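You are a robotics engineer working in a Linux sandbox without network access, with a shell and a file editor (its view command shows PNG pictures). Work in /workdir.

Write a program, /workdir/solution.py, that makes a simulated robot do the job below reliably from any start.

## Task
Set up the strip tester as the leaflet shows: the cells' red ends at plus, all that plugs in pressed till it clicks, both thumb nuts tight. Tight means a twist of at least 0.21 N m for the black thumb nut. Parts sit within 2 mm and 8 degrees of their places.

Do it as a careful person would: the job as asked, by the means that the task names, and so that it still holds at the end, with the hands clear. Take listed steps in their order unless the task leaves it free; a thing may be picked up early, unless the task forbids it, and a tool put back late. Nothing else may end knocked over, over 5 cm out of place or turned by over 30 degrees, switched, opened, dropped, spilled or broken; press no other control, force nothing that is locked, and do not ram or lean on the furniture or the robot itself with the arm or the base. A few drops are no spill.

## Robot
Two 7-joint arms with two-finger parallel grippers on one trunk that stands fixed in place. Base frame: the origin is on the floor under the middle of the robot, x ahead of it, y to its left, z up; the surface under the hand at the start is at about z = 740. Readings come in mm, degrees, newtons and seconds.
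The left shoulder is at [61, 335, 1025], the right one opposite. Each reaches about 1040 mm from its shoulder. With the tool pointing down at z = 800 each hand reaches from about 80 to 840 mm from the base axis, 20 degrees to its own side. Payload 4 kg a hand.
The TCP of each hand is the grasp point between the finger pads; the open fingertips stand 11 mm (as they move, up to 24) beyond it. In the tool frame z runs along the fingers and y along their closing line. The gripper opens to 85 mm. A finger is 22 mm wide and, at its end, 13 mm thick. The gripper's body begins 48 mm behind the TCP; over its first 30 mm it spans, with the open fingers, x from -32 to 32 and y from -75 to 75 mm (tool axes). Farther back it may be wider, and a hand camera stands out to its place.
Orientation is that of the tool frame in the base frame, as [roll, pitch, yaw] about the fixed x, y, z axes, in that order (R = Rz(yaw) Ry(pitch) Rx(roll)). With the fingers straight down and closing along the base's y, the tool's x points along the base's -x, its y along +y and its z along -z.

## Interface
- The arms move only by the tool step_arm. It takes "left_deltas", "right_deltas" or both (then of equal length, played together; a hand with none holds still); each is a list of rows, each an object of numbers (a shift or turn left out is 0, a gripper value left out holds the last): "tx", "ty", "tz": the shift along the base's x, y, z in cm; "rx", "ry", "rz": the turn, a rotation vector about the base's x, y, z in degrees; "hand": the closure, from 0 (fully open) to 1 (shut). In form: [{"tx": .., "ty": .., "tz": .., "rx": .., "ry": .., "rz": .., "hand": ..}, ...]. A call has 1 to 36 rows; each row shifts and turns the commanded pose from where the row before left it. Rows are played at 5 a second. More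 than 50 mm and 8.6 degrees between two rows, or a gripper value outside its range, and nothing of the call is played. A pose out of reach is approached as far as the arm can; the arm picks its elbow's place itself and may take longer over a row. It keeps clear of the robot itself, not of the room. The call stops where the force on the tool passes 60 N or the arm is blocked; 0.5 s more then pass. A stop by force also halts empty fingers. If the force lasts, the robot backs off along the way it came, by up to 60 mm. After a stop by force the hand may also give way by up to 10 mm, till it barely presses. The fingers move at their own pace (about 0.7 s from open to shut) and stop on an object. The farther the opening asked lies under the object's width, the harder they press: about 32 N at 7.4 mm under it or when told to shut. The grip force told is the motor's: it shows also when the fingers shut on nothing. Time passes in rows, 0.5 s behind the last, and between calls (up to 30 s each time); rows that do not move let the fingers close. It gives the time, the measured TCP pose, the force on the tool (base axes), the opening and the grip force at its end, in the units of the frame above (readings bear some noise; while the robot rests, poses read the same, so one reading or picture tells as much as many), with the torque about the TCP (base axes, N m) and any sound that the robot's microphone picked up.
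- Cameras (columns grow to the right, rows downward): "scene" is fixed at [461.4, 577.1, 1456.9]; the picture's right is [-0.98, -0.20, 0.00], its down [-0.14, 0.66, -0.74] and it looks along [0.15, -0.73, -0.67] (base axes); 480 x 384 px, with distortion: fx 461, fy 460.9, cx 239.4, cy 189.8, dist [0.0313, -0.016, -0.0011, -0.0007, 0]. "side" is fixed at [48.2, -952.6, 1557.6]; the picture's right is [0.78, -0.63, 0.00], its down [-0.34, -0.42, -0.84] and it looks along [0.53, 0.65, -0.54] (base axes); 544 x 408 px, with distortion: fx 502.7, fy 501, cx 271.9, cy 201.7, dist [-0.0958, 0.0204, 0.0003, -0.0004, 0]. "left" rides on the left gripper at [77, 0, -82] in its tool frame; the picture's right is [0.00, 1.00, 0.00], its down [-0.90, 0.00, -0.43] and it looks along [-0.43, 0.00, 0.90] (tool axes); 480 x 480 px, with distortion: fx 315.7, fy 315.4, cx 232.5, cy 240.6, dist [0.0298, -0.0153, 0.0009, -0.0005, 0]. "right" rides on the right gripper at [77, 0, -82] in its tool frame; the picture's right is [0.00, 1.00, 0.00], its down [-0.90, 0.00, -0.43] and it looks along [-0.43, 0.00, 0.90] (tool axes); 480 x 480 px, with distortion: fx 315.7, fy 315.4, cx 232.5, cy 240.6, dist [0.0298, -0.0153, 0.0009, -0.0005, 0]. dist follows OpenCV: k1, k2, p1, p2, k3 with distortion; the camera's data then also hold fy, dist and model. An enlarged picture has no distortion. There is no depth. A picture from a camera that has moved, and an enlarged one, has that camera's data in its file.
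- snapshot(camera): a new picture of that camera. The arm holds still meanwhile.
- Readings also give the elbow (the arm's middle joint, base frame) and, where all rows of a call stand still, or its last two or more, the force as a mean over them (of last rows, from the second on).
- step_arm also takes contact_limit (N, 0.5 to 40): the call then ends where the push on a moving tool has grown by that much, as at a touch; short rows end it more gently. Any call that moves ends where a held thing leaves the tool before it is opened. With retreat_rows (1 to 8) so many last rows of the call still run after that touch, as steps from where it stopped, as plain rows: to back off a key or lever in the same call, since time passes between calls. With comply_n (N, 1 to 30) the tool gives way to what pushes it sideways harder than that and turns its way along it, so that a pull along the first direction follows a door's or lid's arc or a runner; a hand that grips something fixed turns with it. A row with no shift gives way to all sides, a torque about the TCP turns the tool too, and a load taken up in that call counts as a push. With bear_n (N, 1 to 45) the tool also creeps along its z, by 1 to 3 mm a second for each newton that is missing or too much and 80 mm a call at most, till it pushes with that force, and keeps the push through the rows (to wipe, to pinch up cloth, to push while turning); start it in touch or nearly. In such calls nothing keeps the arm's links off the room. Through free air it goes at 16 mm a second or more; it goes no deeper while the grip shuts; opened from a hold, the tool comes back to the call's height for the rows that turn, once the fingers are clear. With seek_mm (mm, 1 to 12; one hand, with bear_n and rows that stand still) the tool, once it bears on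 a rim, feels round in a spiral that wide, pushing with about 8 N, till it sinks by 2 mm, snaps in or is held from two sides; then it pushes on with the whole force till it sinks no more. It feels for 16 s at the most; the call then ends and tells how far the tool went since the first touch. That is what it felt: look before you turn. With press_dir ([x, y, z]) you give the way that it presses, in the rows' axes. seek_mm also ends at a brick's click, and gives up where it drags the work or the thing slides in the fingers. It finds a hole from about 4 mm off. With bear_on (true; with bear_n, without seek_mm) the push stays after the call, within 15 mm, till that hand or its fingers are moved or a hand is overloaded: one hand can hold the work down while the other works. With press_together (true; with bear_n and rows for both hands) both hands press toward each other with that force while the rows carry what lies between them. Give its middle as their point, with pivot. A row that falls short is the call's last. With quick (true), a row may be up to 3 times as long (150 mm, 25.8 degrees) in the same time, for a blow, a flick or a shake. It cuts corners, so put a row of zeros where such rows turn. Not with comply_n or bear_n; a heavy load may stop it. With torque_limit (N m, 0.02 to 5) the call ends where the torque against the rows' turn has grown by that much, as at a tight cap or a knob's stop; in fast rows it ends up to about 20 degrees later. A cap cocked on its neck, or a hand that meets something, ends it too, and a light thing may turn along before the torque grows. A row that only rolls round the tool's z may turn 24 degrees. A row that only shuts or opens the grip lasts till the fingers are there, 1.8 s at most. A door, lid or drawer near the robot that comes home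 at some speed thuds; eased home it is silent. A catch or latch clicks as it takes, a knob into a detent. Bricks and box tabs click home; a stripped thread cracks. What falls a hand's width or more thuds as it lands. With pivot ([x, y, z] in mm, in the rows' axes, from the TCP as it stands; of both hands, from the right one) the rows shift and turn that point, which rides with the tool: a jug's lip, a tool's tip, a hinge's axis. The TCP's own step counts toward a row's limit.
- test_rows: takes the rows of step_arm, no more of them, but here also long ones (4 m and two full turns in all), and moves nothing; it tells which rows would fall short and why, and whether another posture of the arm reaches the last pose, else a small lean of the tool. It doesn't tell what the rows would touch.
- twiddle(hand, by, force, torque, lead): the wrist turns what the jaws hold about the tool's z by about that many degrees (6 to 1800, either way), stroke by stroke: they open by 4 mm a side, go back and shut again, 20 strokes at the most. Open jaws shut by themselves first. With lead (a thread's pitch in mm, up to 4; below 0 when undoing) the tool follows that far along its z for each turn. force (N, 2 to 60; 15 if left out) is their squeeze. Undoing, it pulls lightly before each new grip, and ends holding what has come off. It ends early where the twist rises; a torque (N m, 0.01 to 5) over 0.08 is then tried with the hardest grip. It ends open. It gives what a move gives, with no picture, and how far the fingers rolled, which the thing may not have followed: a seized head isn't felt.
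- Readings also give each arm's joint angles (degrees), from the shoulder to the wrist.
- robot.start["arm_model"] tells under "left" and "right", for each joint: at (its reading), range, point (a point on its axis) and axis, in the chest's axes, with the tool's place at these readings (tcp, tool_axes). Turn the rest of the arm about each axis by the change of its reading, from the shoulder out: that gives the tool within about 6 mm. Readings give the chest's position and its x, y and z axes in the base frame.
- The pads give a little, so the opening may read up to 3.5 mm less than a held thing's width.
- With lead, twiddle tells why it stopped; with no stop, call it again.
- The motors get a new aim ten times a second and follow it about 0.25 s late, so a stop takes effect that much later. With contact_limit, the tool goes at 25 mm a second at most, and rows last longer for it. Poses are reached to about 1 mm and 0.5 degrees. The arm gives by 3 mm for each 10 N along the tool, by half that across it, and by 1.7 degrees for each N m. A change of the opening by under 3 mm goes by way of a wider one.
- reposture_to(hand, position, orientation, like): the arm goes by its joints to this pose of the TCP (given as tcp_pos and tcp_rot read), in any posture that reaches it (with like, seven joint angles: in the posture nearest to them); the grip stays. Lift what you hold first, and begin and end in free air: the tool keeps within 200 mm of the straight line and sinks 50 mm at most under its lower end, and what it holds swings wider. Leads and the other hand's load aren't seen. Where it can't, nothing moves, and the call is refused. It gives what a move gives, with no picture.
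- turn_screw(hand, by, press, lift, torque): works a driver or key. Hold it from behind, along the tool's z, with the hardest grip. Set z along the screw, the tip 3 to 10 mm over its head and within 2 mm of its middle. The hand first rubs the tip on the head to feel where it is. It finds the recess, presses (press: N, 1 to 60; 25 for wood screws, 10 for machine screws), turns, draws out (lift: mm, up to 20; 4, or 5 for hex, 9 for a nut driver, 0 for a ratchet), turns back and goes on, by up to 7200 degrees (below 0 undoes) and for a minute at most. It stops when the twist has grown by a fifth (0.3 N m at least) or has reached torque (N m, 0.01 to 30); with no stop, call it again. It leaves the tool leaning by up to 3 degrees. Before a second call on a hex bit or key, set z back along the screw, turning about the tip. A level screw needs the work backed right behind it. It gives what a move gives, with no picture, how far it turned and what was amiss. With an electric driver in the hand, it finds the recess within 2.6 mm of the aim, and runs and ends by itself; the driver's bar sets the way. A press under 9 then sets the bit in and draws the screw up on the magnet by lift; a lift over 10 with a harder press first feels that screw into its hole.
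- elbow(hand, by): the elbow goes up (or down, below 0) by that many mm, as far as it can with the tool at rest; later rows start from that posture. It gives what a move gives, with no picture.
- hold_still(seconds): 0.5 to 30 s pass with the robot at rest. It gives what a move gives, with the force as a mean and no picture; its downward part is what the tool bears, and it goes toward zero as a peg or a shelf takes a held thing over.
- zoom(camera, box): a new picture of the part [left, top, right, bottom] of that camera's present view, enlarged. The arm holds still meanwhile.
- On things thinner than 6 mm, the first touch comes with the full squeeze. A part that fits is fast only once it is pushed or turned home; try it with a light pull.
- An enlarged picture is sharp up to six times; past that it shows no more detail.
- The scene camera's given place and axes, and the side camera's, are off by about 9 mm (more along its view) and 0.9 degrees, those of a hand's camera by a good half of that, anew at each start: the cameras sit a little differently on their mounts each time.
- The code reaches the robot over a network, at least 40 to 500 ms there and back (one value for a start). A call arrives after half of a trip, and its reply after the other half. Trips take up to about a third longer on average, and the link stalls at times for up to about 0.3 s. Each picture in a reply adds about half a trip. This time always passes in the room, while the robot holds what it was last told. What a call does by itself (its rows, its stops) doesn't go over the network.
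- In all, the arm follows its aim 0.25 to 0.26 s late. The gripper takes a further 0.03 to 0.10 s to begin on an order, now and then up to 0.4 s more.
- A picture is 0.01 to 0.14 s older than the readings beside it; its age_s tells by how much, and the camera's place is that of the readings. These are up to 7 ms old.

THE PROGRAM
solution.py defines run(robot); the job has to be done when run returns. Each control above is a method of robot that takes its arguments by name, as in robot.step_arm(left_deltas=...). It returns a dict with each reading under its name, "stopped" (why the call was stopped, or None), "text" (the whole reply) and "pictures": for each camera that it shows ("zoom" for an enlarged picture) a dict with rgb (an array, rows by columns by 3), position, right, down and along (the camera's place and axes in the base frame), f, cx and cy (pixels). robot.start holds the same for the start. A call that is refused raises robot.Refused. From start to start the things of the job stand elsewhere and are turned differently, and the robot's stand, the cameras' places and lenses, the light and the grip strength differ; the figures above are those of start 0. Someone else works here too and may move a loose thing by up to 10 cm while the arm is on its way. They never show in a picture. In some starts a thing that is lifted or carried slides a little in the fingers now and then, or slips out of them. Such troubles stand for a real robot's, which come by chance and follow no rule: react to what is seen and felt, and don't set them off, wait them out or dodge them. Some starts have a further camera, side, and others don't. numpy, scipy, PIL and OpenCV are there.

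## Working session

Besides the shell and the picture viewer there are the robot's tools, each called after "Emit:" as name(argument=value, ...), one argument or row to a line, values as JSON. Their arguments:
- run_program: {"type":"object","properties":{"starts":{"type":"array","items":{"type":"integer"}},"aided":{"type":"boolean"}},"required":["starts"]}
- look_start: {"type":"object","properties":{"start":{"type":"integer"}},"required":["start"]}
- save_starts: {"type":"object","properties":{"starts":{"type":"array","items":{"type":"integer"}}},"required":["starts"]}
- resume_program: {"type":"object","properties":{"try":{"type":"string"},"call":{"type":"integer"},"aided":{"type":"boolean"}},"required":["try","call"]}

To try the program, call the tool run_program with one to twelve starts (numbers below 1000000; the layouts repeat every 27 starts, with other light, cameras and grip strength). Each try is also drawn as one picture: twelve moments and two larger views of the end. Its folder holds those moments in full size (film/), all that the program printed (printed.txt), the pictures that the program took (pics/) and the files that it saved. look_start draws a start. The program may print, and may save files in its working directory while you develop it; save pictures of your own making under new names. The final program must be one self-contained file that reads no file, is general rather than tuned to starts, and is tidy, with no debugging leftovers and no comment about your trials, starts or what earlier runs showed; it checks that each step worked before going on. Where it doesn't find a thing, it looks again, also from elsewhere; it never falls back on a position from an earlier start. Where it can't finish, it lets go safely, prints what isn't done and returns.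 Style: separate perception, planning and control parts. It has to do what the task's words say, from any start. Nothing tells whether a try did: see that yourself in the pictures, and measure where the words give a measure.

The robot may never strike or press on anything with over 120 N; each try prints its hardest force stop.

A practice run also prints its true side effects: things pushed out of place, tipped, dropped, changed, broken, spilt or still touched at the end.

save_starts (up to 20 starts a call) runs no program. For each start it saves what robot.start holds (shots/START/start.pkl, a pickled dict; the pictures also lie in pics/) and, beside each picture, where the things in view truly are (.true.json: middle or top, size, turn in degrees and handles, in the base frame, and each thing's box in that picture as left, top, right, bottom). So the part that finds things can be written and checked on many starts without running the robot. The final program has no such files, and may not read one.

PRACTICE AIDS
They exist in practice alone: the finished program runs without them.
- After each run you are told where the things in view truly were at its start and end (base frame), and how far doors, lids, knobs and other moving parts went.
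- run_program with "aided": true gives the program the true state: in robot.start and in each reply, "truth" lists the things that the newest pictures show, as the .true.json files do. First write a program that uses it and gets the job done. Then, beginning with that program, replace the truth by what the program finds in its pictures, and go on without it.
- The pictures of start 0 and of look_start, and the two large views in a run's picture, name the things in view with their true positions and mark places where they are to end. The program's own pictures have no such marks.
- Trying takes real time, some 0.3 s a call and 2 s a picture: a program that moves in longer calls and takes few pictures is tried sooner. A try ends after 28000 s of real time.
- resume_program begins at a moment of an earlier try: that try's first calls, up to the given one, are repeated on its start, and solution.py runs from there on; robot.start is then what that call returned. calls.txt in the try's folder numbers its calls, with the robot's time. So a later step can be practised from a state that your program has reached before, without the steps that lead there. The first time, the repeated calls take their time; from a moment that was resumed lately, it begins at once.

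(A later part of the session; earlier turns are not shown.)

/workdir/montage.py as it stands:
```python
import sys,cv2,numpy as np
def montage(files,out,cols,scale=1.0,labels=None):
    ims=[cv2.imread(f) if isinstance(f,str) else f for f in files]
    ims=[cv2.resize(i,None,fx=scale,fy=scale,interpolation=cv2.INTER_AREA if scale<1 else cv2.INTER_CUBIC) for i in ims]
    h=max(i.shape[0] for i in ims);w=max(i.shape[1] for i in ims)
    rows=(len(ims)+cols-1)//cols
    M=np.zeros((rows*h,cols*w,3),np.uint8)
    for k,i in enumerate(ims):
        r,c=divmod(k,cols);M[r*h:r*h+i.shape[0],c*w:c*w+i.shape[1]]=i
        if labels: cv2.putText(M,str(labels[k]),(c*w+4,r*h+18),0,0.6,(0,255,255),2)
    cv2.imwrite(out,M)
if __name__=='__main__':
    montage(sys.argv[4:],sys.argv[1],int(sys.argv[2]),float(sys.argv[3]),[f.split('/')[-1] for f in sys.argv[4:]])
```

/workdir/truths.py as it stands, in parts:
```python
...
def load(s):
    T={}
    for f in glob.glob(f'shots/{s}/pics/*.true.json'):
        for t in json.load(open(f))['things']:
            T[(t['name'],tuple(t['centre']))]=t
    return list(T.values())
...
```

Emit:
run_program(
  starts=[0,1,6,11],
)

```text
start 0: the program ran to its end; ended at 57 s after 35 calls; force stops 0; side effects: none; picture: runs/007_start0/film.png
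truly, at the start (base frame, mm): white end stop middle [778.0, 214.0, 756.0], turned 156.0 degrees; spacer sleeve middle [532.0, -312.0, 756.0], turned -16.0 degrees; white end stop middle [782.0, 99.0, 756.0], turned 6.0 degrees; spacer sleeve middle [761.0, -411.0, 756.0], turned -145.0 degrees; sample strip middle [580.0, -132.0, 750.0], turned -176.0 degrees; clear press plate middle [635.0, 50.0, 756.0], turned -90.0 degrees; brown probe block middle [571.0, 96.0, 752.0], turned 136.0 degrees; brown probe block middle [529.0, 0.0, 752.0], turned 50.0 degrees; brown probe block middle [548.0, 45.0, 752.0], turned -94.0 degrees; brown probe block middle [722.0, 116.0, 752.0], turned -39.0 degrees; brown probe block middle [699.0, 205.0, 752.0], turned -53.0 degrees; brown probe block middle [562.0, -81.0, 752.0], turned 69.0 degrees; black thumb nut middle [743.0, -295.0, 747.0], turned -114.0 degrees; black thumb nut middle [664.0, -395.0, 747.0], turned 160.0 degrees; teal round cell middle [532.0, -234.0, 747.0], turned -21.0 degrees; teal round cell middle [660.0, -255.0, 749.0], turned -39.0 degrees
truly, at the end (base frame, mm): white end stop middle [778.0, 214.0, 756.0], turned 156.0 degrees; spacer sleeve middle [532.0, -312.0, 756.0], turned -16.0 degrees; white end stop middle [782.0, 99.0, 756.0], turned 6.0 degrees; spacer sleeve middle [761.0, -411.0, 756.0], turned -145.0 degrees; sample strip middle [580.0, -132.0, 750.0], turned -176.0 degrees; clear press plate middle [635.0, 50.0, 756.0], turned -90.0 degrees; brown probe block middle [571.0, 96.0, 752.0], turned 136.0 degrees; brown probe block middle [529.0, 0.0, 752.0], turned 50.0 degrees; brown probe block middle [548.0, 45.0, 752.0], turned -94.0 degrees; brown probe block middle [722.0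, 116.0, 752.0], turned -39.0 degrees; brown probe block middle [699.0, 205.0, 752.0], turned -53.0 degrees; brown probe block middle [562.0, -81.0, 752.0], turned 69.0 degrees; black thumb nut middle [743.0, -295.0, 747.0], turned -114.0 degrees; black thumb nut middle [664.0, -395.0, 747.0], turned 160.0 degrees; teal round cell middle [532.0, -234.0, 747.0], turned -21.0 degrees; teal round cell middle [660.0, -255.0, 749.0], turned -39.0 degrees
[772. -90. 774.]
right 10 [ 0.  -0.4  0.4] [ 0.1 -0.1 -0. ] [451.  65. 133.] [-67.   14.9 -53.  104.7  12.8  66.7 119.8] None
left 8 [ 0.4  0.9 -0.1] [ 0.1 -0.  -0. ] [700. 101. 134.] [ -0.3  54.3 -19.4  34.9   7.8 101.4 128.4] None
left 6 [-0.3  0.1  1. ] [-0.3  0.   0.3] [695.  92. 120.] [ 13.   52.7 -21.6  38.6   4.8  91.4 113.3] None
left 17 [-0.3 -1.2 -0. ] [-0.   0.  -0.1] [658.  55.  22.] [19.3 47.2  0.1 54.1 -5.4 55.3 23. ] None
left 6 [ 0.6 -0.3 -0. ] [-0.2 -0.  -0.4] [622.  53.  26.] [  0.5  41.8   0.4  64.7 -15.3  53.5  27.1] None
left 9 [-1.1  0.3 -1.1] [ 0.1 -0.   0.4] [638.  47.  -8.] [35.5 48.7  7.8 61.5 -6.8 46.2 -3.2] None
left 6 [1.  0.8 0.4] [-0.1  0.3 -0.3] [673.  60.   4.] [43.  54.4 10.8 48.7  6.4 58.6  9.7] None
left 8 [0.4 0.3 0.6] [-0.2 -0.3  0. ] [677.  60.  64.] [ 16.7  56.1 -13.6  47.1  -3.7  57.9  58.9] None
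left 11 [-1.2 -1.  -0.6] [ 0.3 -0.3  0.2] [671.  54. 110.] [ 23.9  54.  -16.3  49.7  17.3  53.8 101.8] None
left 17 [-0.3  0.5 -0.2] [-0.2  0.1 -0.1] [449.  65. 133.] [-30.5   9.1  -7.5 105.6   1.1  65.5 132.8] None
right 8 [-0.1 -0.4  0.3] [-0.2  0.2 -0.1] [681.  95. 155.] [-30.2  55.2 -49.7  43.7  28.3  98.4 137.2] None
right 6 [-1.1  1.  -0.2] [-0.1 -0.2 -0.1] [663.  89. 137.] [-14.6  52.  -50.6  52.   25.7  90.4 117.1] None
right 17 [ 2.1 -0.4 -0.5] [-0.3 -0.1  0. ] [627.  53.  43.] [-10.6  45.2 -27.8  63.3  12.7  52.8  28.4] None
right 6 [-0.1  0.2 -1. ] [0.4 0.2 0.3] [715.  84.  25.] [ -9.4  57.6 -17.4  27.5  13.9  84.1  21.6] None
right 8 [ 0.1 -0.6  0.5] [-0.3 -0.1 -0.5] [660.  66.  10.] [  8.   50.5 -20.   53.5  14.9  66.2   0.4] None
right 5 [-0.8 -0.3 -0.3] [0.1 0.  0.4] [637.  61.  -6.] [26.5 48.  -9.1 62.3 31.7 61.7 -9.8] None
right 10 [-0.  -0.1 -0.6] [ 0.  -0.  -0.1] [699.  79.  70.] [  1.7  59.7 -32.5  37.3  20.   78.4  60.2] None
right 11 [0.4 0.4 0.7] [-0.  -0.  -0.3] [604.  44. 134.] [ -9.   49.9 -44.3  70.1  36.5  48.8 104. ] None
right 13 [ 0.6  0.  -2.2] [0.1 0.  0.2] [451.  65. 133.] [-64.7  14.6 -50.1 104.9  12.   66.2 120.8] None
time 67.18871545791626

start 1: the program ran to its end; ended at 54 s after 35 calls; force stops 0; side effects: none; picture: runs/007_start1/film.png
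truly, at the start (base frame, mm): white end stop middle [659.0, 312.0, 756.0], turned -8.0 degrees; spacer sleeve middle [504.0, 147.0, 756.0], turned -71.0 degrees; white end stop middle [707.0, 456.0, 756.0], turned -101.0 degrees; spacer sleeve middle [772.0, -248.0, 756.0], turned -101.0 degrees; sample strip middle [585.0, 35.0, 755.0], turned -90.0 degrees; clear press plate middle [591.0, 297.0, 756.0], turned -94.0 degrees; brown probe block middle [712.0, 401.0, 752.0], turned -159.0 degrees; brown probe block middle [534.0, 107.0, 752.0], turned -72.0 degrees; brown probe block middle [482.0, 9.0, 752.0], turned 40.0 degrees; brown probe block middle [522.0, 189.0, 752.0], turned 92.0 degrees; brown probe block middle [638.0, -29.0, 752.0], turned -8.0 degrees; brown probe block middle [483.0, 71.0, 752.0], turned 135.0 degrees; black thumb nut middle [803.0, -113.0, 747.0], turned -171.0 degrees; black thumb nut middle [913.0, -181.0, 747.0], turned -97.0 degrees; teal round cell middle [577.0, -73.0, 751.0], turned -3.0 degrees; teal round cell middle [677.0, -119.0, 747.0], turned 47.0 degrees
truly, at the end (base frame, mm): white end stop middle [659.0, 312.0, 756.0], turned -8.0 degrees; spacer sleeve middle [504.0, 147.0, 756.0], turned -71.0 degrees; white end stop middle [707.0, 456.0, 756.0], turned -101.0 degrees; spacer sleeve middle [772.0, -248.0, 756.0], turned -101.0 degrees; sample strip middle [585.0, 35.0, 755.0], turned -90.0 degrees; clear press plate middle [591.0, 297.0, 756.0], turned -94.0 degrees; brown probe block middle [712.0, 401.0, 752.0], turned -159.0 degrees; brown probe block middle [534.0, 107.0, 752.0], turned -72.0 degrees; brown probe block middle [482.0, 9.0, 752.0], turned 40.0 degrees; brown probe block middle [522.0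, 189.0, 752.0], turned 92.0 degrees; brown probe block middle [638.0, -29.0, 752.0], turned -8.0 degrees; brown probe block middle [483.0, 71.0, 752.0], turned 135.0 degrees; black thumb nut middle [803.0, -113.0, 747.0], turned -171.0 degrees; black thumb nut middle [913.0, -181.0, 747.0], turned -97.0 degrees; teal round cell middle [577.0, -73.0, 751.0], turned -3.0 degrees; teal round cell middle [677.0, -119.0, 747.0], turned 47.0 degrees
[722. 106. 774.]
right 10 [ 0.1 -0.7 -0.1] [ 0.2  0.1 -0.2] [449.  65. 133.] [-36.    9.5 -13.8 105.5   2.3  65.5 131.3] None
left 8 [ 0.5  0.9 -1.5] [-0.  -0.   0.1] [668.  96. 153.] [-29.3  52.4 -47.   49.2  28.6  99.2 135.1] None
left 6 [-2.1 -2.4  1. ] [-0. -0. -0.] [658.  92. 134.] [-12.   50.5 -48.3  53.8  25.4  94.7 114.7] None
left 17 [ 0.5  1.7 -0.2] [-0.3  0.1 -0. ] [685.  77.  35.] [ -3.   50.9 -24.8  43.3  15.3  77.1  26.7] None
left 6 [-0.4  1.   1.1] [ 0.1 -0.   0.1] [693.  81.  33.] [-19.7  52.6 -24.2  39.4  12.2  80.6  25. ] None
left 9 [-0.5 -0.6 -1.8] [-0.1  0.1 -0. ] [616.  59.   8.] [  6.3  44.3 -22.8  67.5  16.   59.4  -3.3] None
left 7 [0.9 0.3 1. ] [ 0.2 -0.3 -0.3] [600.  57.   4.] [ 25.6  43.2 -14.3  72.5  37.3  59.8  -2.7] None
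left 9 [-0.4  1.5 -0.3] [-0.1  0.   0.2] [654.  69.  71.] [ -2.9  52.4 -36.5  55.7  21.6  69.5  54.6] None
left 11 [ 1.  -1.6 -0.4] [ 0.3 -0.3  0.3] [558.  38. 133.] [-11.9  45.5 -47.8  81.9  41.5  44.4  95.6] None
left 12 [-1.6 -0.3  2.5] [-0.3 -0.1 -0.1] [451.  65. 133.] [-72.1  16.7 -60.2 104.6  15.3  67.6 117.2] None
right 9 [ 0.5  0.7 -0.3] [-0.1 -0.1  0. ] [657.  92. 133.] [ -2.9  45.9 -24.4  53.4   8.8  91.9 123.7] None
right 6 [-1.9  0.9 -0.8] [-0.3  0.   0. ] [658.  84. 118.] [ 12.2  46.1 -26.2  53.6   6.8  83.4 108.2] None
right 17 [ 0.9 -2.2  1.8] [ 0.  -0.1 -0.4] [620.  49.  19.] [21.9 40.7 -0.4 66.4 -3.6 49.  19.3] None
right 6 [-0.4  0.1  1.1] [-0.1 -0.1  0.2] [683.  76.  13.] [ 7.9 48.5  3.1 44.4 -7.4 76.2 15.2] None
right 9 [ 0.6 -0.5  0.6] [0.1 0.2 0.1] [695.  73.  -9.] [35.2 55.8  6.1 39.5 -5.  72.9 -6.3] None
right 6 [ 0.8  0.7 -0.7] [0.3 0.  0. ] [635.  54.  -2.] [46.4 47.9  9.9 62.7 10.  51.7  4.1] None
right 7 [ 0.4 -0.1 -0.8] [-0.2 -0.2  0. ] [703.  75.  48.] [30.3 57.7 -5.6 36.   5.8 74.4 46.3] None
right 10 [-0.8  0.1  0.6] [-0.  -0.  -0.1] [628.  46. 107.] [ 23.4  47.3 -17.6  63.8  19.3  47.2  96.8] None
right 16 [ 1.9  1.3 -0.4] [ 0.4 -0.1  0.1] [449.  65. 133.] [-33.1   9.4 -10.8 105.4   1.5  65.5 132. ] None
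time 66.99555397033691

start 6: the program ran to its end; ended at 64 s after 35 calls; force stops 0; side effects: none; picture: runs/007_start6/film.png
truly, at the start (base frame, mm): white end stop middle [433.0, 72.0, 756.0], turned 7.0 degrees; spacer sleeve middle [536.0, -378.0, 756.0], turned -110.0 degrees; white end stop middle [542.0, 81.0, 756.0], turned 173.0 degrees; spacer sleeve middle [263.0, -216.0, 756.0], turned -22.0 degrees; sample strip middle [335.0, -215.0, 755.0], turned -90.0 degrees; clear press plate middle [335.0, 0.0, 756.0], turned -90.0 degrees; brown probe block middle [300.0, 150.0, 752.0], turned -105.0 degrees; brown probe block middle [241.0, 36.0, 752.0], turned -3.0 degrees; brown probe block middle [442.0, 175.0, 752.0], turned -99.0 degrees; brown probe block middle [256.0, -175.0, 752.0], turned -63.0 degrees; brown probe block middle [405.0, 133.0, 752.0], turned 97.0 degrees; brown probe block middle [266.0, -281.0, 752.0], turned -102.0 degrees; black thumb nut middle [565.0, -300.0, 747.0], turned -37.0 degrees; black thumb nut middle [410.0, -392.0, 747.0], turned -153.0 degrees; teal round cell middle [300.0, -355.0, 751.0], turned -90.0 degrees; teal round cell middle [350.0, -355.0, 751.0], turned -90.0 degrees
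truly, at the end (base frame, mm): white end stop middle [433.0, 72.0, 756.0], turned 7.0 degrees; spacer sleeve middle [536.0, -378.0, 756.0], turned -110.0 degrees; white end stop middle [542.0, 81.0, 756.0], turned 173.0 degrees; spacer sleeve middle [263.0, -216.0, 756.0], turned -22.0 degrees; sample strip middle [335.0, -215.0, 755.0], turned -90.0 degrees; clear press plate middle [335.0, 0.0, 756.0], turned -90.0 degrees; brown probe block middle [300.0, 150.0, 752.0], turned -105.0 degrees; brown probe block middle [241.0, 36.0, 752.0], turned -3.0 degrees; brown probe block middle [442.0, 175.0, 752.0], turned -99.0 degrees; brown probe block middle [256.0, -175.0, 752.0], turned -63.0 degrees; brown probe block middle [405.0, 133.0, 752.0], turned 97.0 degrees; brown probe block middle [266.0, -281.0, 752.0], turned -102.0 degrees; black thumb nut middle [565.0, -300.0, 747.0], turned -37.0 degrees; black thumb nut middle [410.0, -392.0, 747.0], turned -153.0 degrees; teal round cell middle [300.0, -355.0, 751.0], turned -90.0 degrees; teal round cell middle [350.0, -355.0, 751.0], turned -90.0 degrees
[ 476. -136.  774.]
right 10 [-0.8  0.   0.2] [ 0.  -0.  -0.3] [452.  65. 133.] [-77.2  21.7 -71.  104.6  22.   69.4 109.2] None
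left 7 [ 0.4  0.2 -0.5] [ 0. -0.  0.] [452.  70. 146.] [ -3.7  14.4 -24.9 105.1  -3.5  69.5 140.5] None
left 7 [-0.4  0.2  1. ] [-0.1  0.1  0. ] [584.  81. 137.] [ 27.8  34.9 -30.   75.5   6.9  80.7 124.2] None
left 22 [ 0.4 -0.1  0.2] [-0.   0.2 -0. ] [563.  60.  10.] [34.7 28.7  5.  81.1 -9.7 60.3 13.6] None
left 6 [-1.5 -0.1 -0. ] [ 0.1 -0.2  0. ] [473.  51.   6.] [ 24.9  15.3  11.9 102.2  -8.   51.3  10.6] None
left 9 [1.2 0.3 0.2] [-0.2  0.4 -0.1] [558.  53. -33.] [ 58.8  34.1   8.9  83.1  -1.1  52.1 -26.2] None
left 8 [-0.4 -0.3 -0.8] [ 0.1 -0.2  0.2] [533.  51. -18.] [ 71.3  34.3   9.6  89.3  22.1  48.1 -12.6] None
left 6 [-0.1 -0.1  0.8] [-0.3  0.1 -0.2] [555.  51.  36.] [40.1 34.  -8.8 83.5  2.5 51.  31.9] None
left 11 [-0.1 -0.4 -0.3] [-0.1  0.1  0.1] [488.  33.  72.] [ 44.6  28.8 -13.5  98.5  29.8  34.8  62.7] None
left 15 [0.9 1.3 0.5] [-0.  -0.4 -0. ] [448.  65. 133.] [-25.5   8.7  -1.5 105.9   0.   65.1 134. ] None
right 12 [ 0.9 -0.5 -0.4] [ 0.1 -0.2  0.1] [342.  59.  96.] [-116.9  -12.2  -53.7  125.8  -24.5   64.5  115.2] None
right 17 [-0.8  0.3 -0.7] [-0.2 -0.1 -0.3] [443.  71. 137.] [-127.5  -20.2 -114.   107.2  -22.1   77.4  161.1] None
right 16 [ 0.2 -0.9  0.4] [-0.1 -0.1  0.3] [501.  59.  47.] [-136.8  -40.9  -97.7   94.7  -52.8   84.4   85.8] None
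right 6 [-0.5  0.2  0.2] [ 0.2 -0.1  0. ] [494.  58.  69.] [-159.1  -38.4 -100.2   96.   -50.8   80.4  107. ] None
right 9 [-0.7  0.2  0.7] [-0.1  0.1  0.2] [392.  38.   4.] [-102.8  -47.1  -82.8  116.7  -59.7   72.7   65.6] None
right 9 [0.5 1.  0.5] [0.1 0.2 0.1] [397.  46.  -7.] [-82.4 -60.9 -77.2 115.7 -54.4  64.4  84.9] None
right 9 [ 0.4 -0.9  0.5] [ 0.  -0.3 -0.4] [430.  45.  91.] [-119.9  -38.6  -99.6  109.8  -54.2   70.   134.5] None
right 12 [ 0.4  0.3 -0.7] [-0.2 -0.1  0.2] [443.  44. 136.] [-114.5  -26.2 -123.8  107.2  -25.2   47.8  171.3] None
right 11 [-1.3 -0.6 -0.4] [ 0.  -0.1 -0.1] [452.  65. 133.] [-151.   -21.  -105.7  104.8  -21.5   70.7  161.7] None
time 74.39295101165771

start 11: the program ran to its end; ended at 61 s after 36 calls; force stops 0; side effects: none; picture: runs/007_start11/film.png
truly, at the start (base frame, mm): white end stop middle [712.0, 131.0, 756.0], turned -176.0 degrees; spacer sleeve middle [485.0, -198.0, 756.0], turned -76.0 degrees; white end stop middle [945.0, 148.0, 756.0], turned -44.0 degrees; spacer sleeve middle [797.0, -286.0, 756.0], turned 57.0 degrees; sample strip middle [564.0, -131.0, 753.0], turned -5.0 degrees; clear press plate middle [585.0, 61.0, 756.0], turned -91.0 degrees; brown probe block middle [492.0, 135.0, 752.0], turned 122.0 degrees; brown probe block middle [499.0, -54.0, 752.0], turned -59.0 degrees; brown probe block middle [635.0, 11.0, 752.0], turned -179.0 degrees; brown probe block middle [523.0, 33.0, 752.0], turned 8.0 degrees; brown probe block middle [631.0, -188.0, 752.0], turned -71.0 degrees; brown probe block middle [462.0, -103.0, 752.0], turned 143.0 degrees; black thumb nut middle [751.0, -331.0, 747.0], turned 85.0 degrees; black thumb nut middle [692.0, -288.0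, 747.0], turned 100.0 degrees; teal round cell middle [491.0, -317.0, 747.0], turned -123.0 degrees; teal round cell middle [600.0, -305.0, 751.0], turned -90.0 degrees
truly, at the end (base frame, mm): white end stop middle [712.0, 131.0, 756.0], turned -176.0 degrees; spacer sleeve middle [485.0, -198.0, 756.0], turned -76.0 degrees; white end stop middle [945.0, 148.0, 756.0], turned -44.0 degrees; spacer sleeve middle [797.0, -286.0, 756.0], turned 57.0 degrees; sample strip middle [564.0, -131.0, 753.0], turned -5.0 degrees; clear press plate middle [585.0, 61.0, 756.0], turned -91.0 degrees; brown probe block middle [492.0, 135.0, 752.0], turned 122.0 degrees; brown probe block middle [499.0, -54.0, 752.0], turned -59.0 degrees; brown probe block middle [635.0, 11.0, 752.0], turned -179.0 degrees; brown probe block middle [523.0, 33.0, 752.0], turned 8.0 degrees; brown probe block middle [631.0, -188.0, 752.0], turned -71.0 degrees; brown probe block middle [462.0, -103.0, 752.0], turned 143.0 degrees; black thumb nut middle [751.0, -331.0, 747.0], turned 85.0 degrees; black thumb nut middle [692.0, -288.0, 747.0], turned 100.0 degrees; teal round cell middle [491.0, -317.0, 747.0], turned -123.0 degrees; teal round cell middle [600.0, -305.0, 751.0], turned -90.0 degrees
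[728. -96. 774.]
right 38 [ 0.4 -2.1  0.4] [-0.1 -0.  -0. ] [448.  65. 133.] [-2.440e+01  8.800e+00 -4.000e-01  1.058e+02  1.000e-01  6.530e+01
  1.340e+02] None
left 8 [ 1.2 -0.  -0.1] [-0.1  0.2 -0.1] [660.  92. 134.] [  1.7  45.4 -10.3  51.6  -0.4  92.9 130.6] None
left 6 [-1.6 -0.5  0.7] [-0.1 -0.3  0.1] [658.  84. 119.] [ 16.9  44.1 -11.1  54.1  -4.3  83.1 115.5] None
left 17 [ 1.4  1.2 -1.5] [-0.1  0.1  0.2] [620.  49.  20.] [ 26.9  41.5  12.1  66.  -16.1  50.3  28.2] None
left 6 [ 0.2  1.8 -0.6] [-0.4  0.1 -0. ] [687.  77.  34.] [  9.5  49.9  12.6  42.2 -15.9  78.2  39.7] None
left 9 [-2.5 -1.9  2.4] [ 0.4 -0.  -0.1] [704.  76. -10.] [ 39.1  58.3  17.9  34.8 -15.1  76.5  -3.8] None
left 6 [ 1.  -1.1 -0.7] [-0.2  0.  -0. ] [644.  55.  -2.] [52.2 50.5 23.1 59.3 -3.2 53.5 11.5] None
left 7 [-0.5  1.3 -1.2] [ 0.1 -0.1  0. ] [711.  78.  47.] [34.1 59.6  7.9 31.5 -6.6 77.1 50. ] None
left 10 [ 0.4 -0.4  1.4] [ 0.1 -0.   0. ] [637.  48. 107.] [ 30.   47.8  -4.5  60.5   6.   48.  104.5] None
left 16 [ 0.8  0.6 -1. ] [-0.2  0.1  0.1] [448.  65. 133.] [-16.5   8.8   8.6 106.1  -1.6  65.4 135.6] None
right 7 [-0.4 -0.3 -2.4] [ 0.1  0.2 -0.1] [667.  96. 152.] [-14.9  46.8  -7.2  49.    1.1  95.9 149.4] None
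right 6 [0.9 1.4 2.8] [ 0.  -0.1  0.3] [662.  93. 153.] [  2.   45.7 -12.7  50.8   1.1  93.2 148.6] None
right 19 [-0.5 -0.3 -1.4] [-0.  -0.1 -0.2] [687.  77.  34.] [ 10.6  49.8  12.6  42.6 -15.2  77.6  38.4] None
right 6 [-0.9 -0.5  1.9] [0.1 0.  0.1] [692.  80.  32.] [ -7.5  51.4  13.3  38.6 -19.1  82.4  36.4] None
right 9 [-1.1  1.6 -2.7] [-0.1  0.  -0.2] [615.  59.   9.] [ 23.5  42.6  13.8  68.  -14.5  59.4  16.9] None
right 9 [ 3.5 -1.3  2. ] [-0.1  0.1  0. ] [599.  57.  21.] [41.  43.2 19.2 71.6  8.9 54.3 32.4] None
right 7 [ 0.2 -0.3 -0.4] [ 0.2 -0.1 -0. ] [653.  69.  72.] [ 9.6 48.5 -1.9 55.1 -8.4 68.7 71.8] None
right 12 [ 0.2 -0.1  0.3] [-0.3 -0.2  0. ] [564.  41. 107.] [ 21.6  37.1  -2.5  81.   17.   40.9 106. ] None
right 12 [-1.1  0.   0.2] [ 0.3 -0.1 -0.1] [448.  65. 133.] [-22.7   8.5   1.7 106.1  -0.5  65.4 134.5] None
time 70.02810454368591
```

```bash
cd /workdir; ls runs; tail -qn1 runs/0{07,08,09,10}*/printed.txt; cat runs/*_start6/printed.txt
```

```text
003_start0
004_start0
005_start0
006_start4
007_start0
007_start1
007_start11
007_start6
time 67.18871545791626
time 66.99555397033691
time 70.02810454368591
time 74.39295101165771
[ 476. -136.  774.]
right 10 [-0.8  0.   0.2] [ 0.  -0.  -0.3] [452.  65. 133.] [-77.2  21.7 -71.  104.6  22.   69.4 109.2] None
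left 7 [ 0.4  0.2 -0.5] [ 0. -0.  0.] [452.  70. 146.] [ -3.7  14.4 -24.9 105.1  -3.5  69.5 140.5] None
left 7 [-0.4  0.2  1. ] [-0.1  0.1  0. ] [584.  81. 137.] [ 27.8  34.9 -30.   75.5   6.9  80.7 124.2] None
left 22 [ 0.4 -0.1  0.2] [-0.   0.2 -0. ] [563.  60.  10.] [34.7 28.7  5.  81.1 -9.7 60.3 13.6] None
left 6 [-1.5 -0.1 -0. ] [ 0.1 -0.2  0. ] [473.  51.   6.] [ 24.9  15.3  11.9 102.2  -8.   51.3  10.6] None
left 9 [1.2 0.3 0.2] [-0.2  0.4 -0.1] [558.  53. -33.] [ 58.8  34.1   8.9  83.1  -1.1  52.1 -26.2] None
left 8 [-0.4 -0.3 -0.8] [ 0.1 -0.2  0.2] [533.  51. -18.] [ 71.3  34.3   9.6  89.3  22.1  48.1 -12.6] None
left 6 [-0.1 -0.1  0.8] [-0.3  0.1 -0.2] [555.  51.  36.] [40.1 34.  -8.8 83.5  2.5 51.  31.9] None
left 11 [-0.1 -0.4 -0.3] [-0.1  0.1  0.1] [488.  33.  72.] [ 44.6  28.8 -13.5  98.5  29.8  34.8  62.7] None
left 15 [0.9 1.3 0.5] [-0.  -0.4 -0. ] [448.  65. 133.] [-25.5   8.7  -1.5 105.9   0.   65.1 134. ] None
right 12 [ 0.9 -0.5 -0.4] [ 0.1 -0.2  0.1] [342.  59.  96.] [-116.9  -12.2  -53.7  125.8  -24.5   64.5  115.2] None
right 17 [-0.8  0.3 -0.7] [-0.2 -0.1 -0.3] [443.  71. 137.] [-127.5  -20.2 -114.   107.2  -22.1   77.4  161.1] None
right 16 [ 0.2 -0.9  0.4] [-0.1 -0.1  0.3] [501.  59.  47.] [-136.8  -40.9  -97.7   94.7  -52.8   84.4   85.8] None
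right 6 [-0.5  0.2  0.2] [ 0.2 -0.1  0. ] [494.  58.  69.] [-159.1  -38.4 -100.2   96.   -50.8   80.4  107. ] None
right 9 [-0.7  0.2  0.7] [-0.1  0.1  0.2] [392.  38.   4.] [-102.8  -47.1  -82.8  116.7  -59.7   72.7   65.6] None
right 9 [0.5 1.  0.5] [0.1 0.2 0.1] [397.  46.  -7.] [-82.4 -60.9 -77.2 115.7 -54.4  64.4  84.9] None
right 9 [ 0.4 -0.9  0.5] [ 0.  -0.3 -0.4] [430.  45.  91.] [-119.9  -38.6  -99.6  109.8  -54.2   70.   134.5] None
right 12 [ 0.4  0.3 -0.7] [-0.2 -0.1  0.2] [443.  44. 136.] [-114.5  -26.2 -123.8  107.2  -25.2   47.8  171.3] None
right 11 [-1.3 -0.6 -0.4] [ 0.  -0.1 -0.1] [452.  65. 133.] [-151.   -21.  -105.7  104.8  -21.5   70.7  161.7] None
time 74.39295101165771tail: cannot open 'runs/008*/printed.txt' for reading: No such file or directory
tail: cannot open 'runs/009*/printed.txt' for reading: No such file or directory
tail: cannot open 'runs/010*/printed.txt' for reading: No such file or directory
```

```bash
cd /workdir; python3 -c "
from montage import *
import pickle
L=pickle.load(open('runs/007_start11/log.pkl','rb'))
I=[i for i,l in enumerate(L) if l['tag']=='survey']+[4,5,6,7]
montage([L[i]['pic']['rgb'][:,:,::-1] for i in I],'v/a.png',4,1.0,I)
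"
```

```text
(no output)
```

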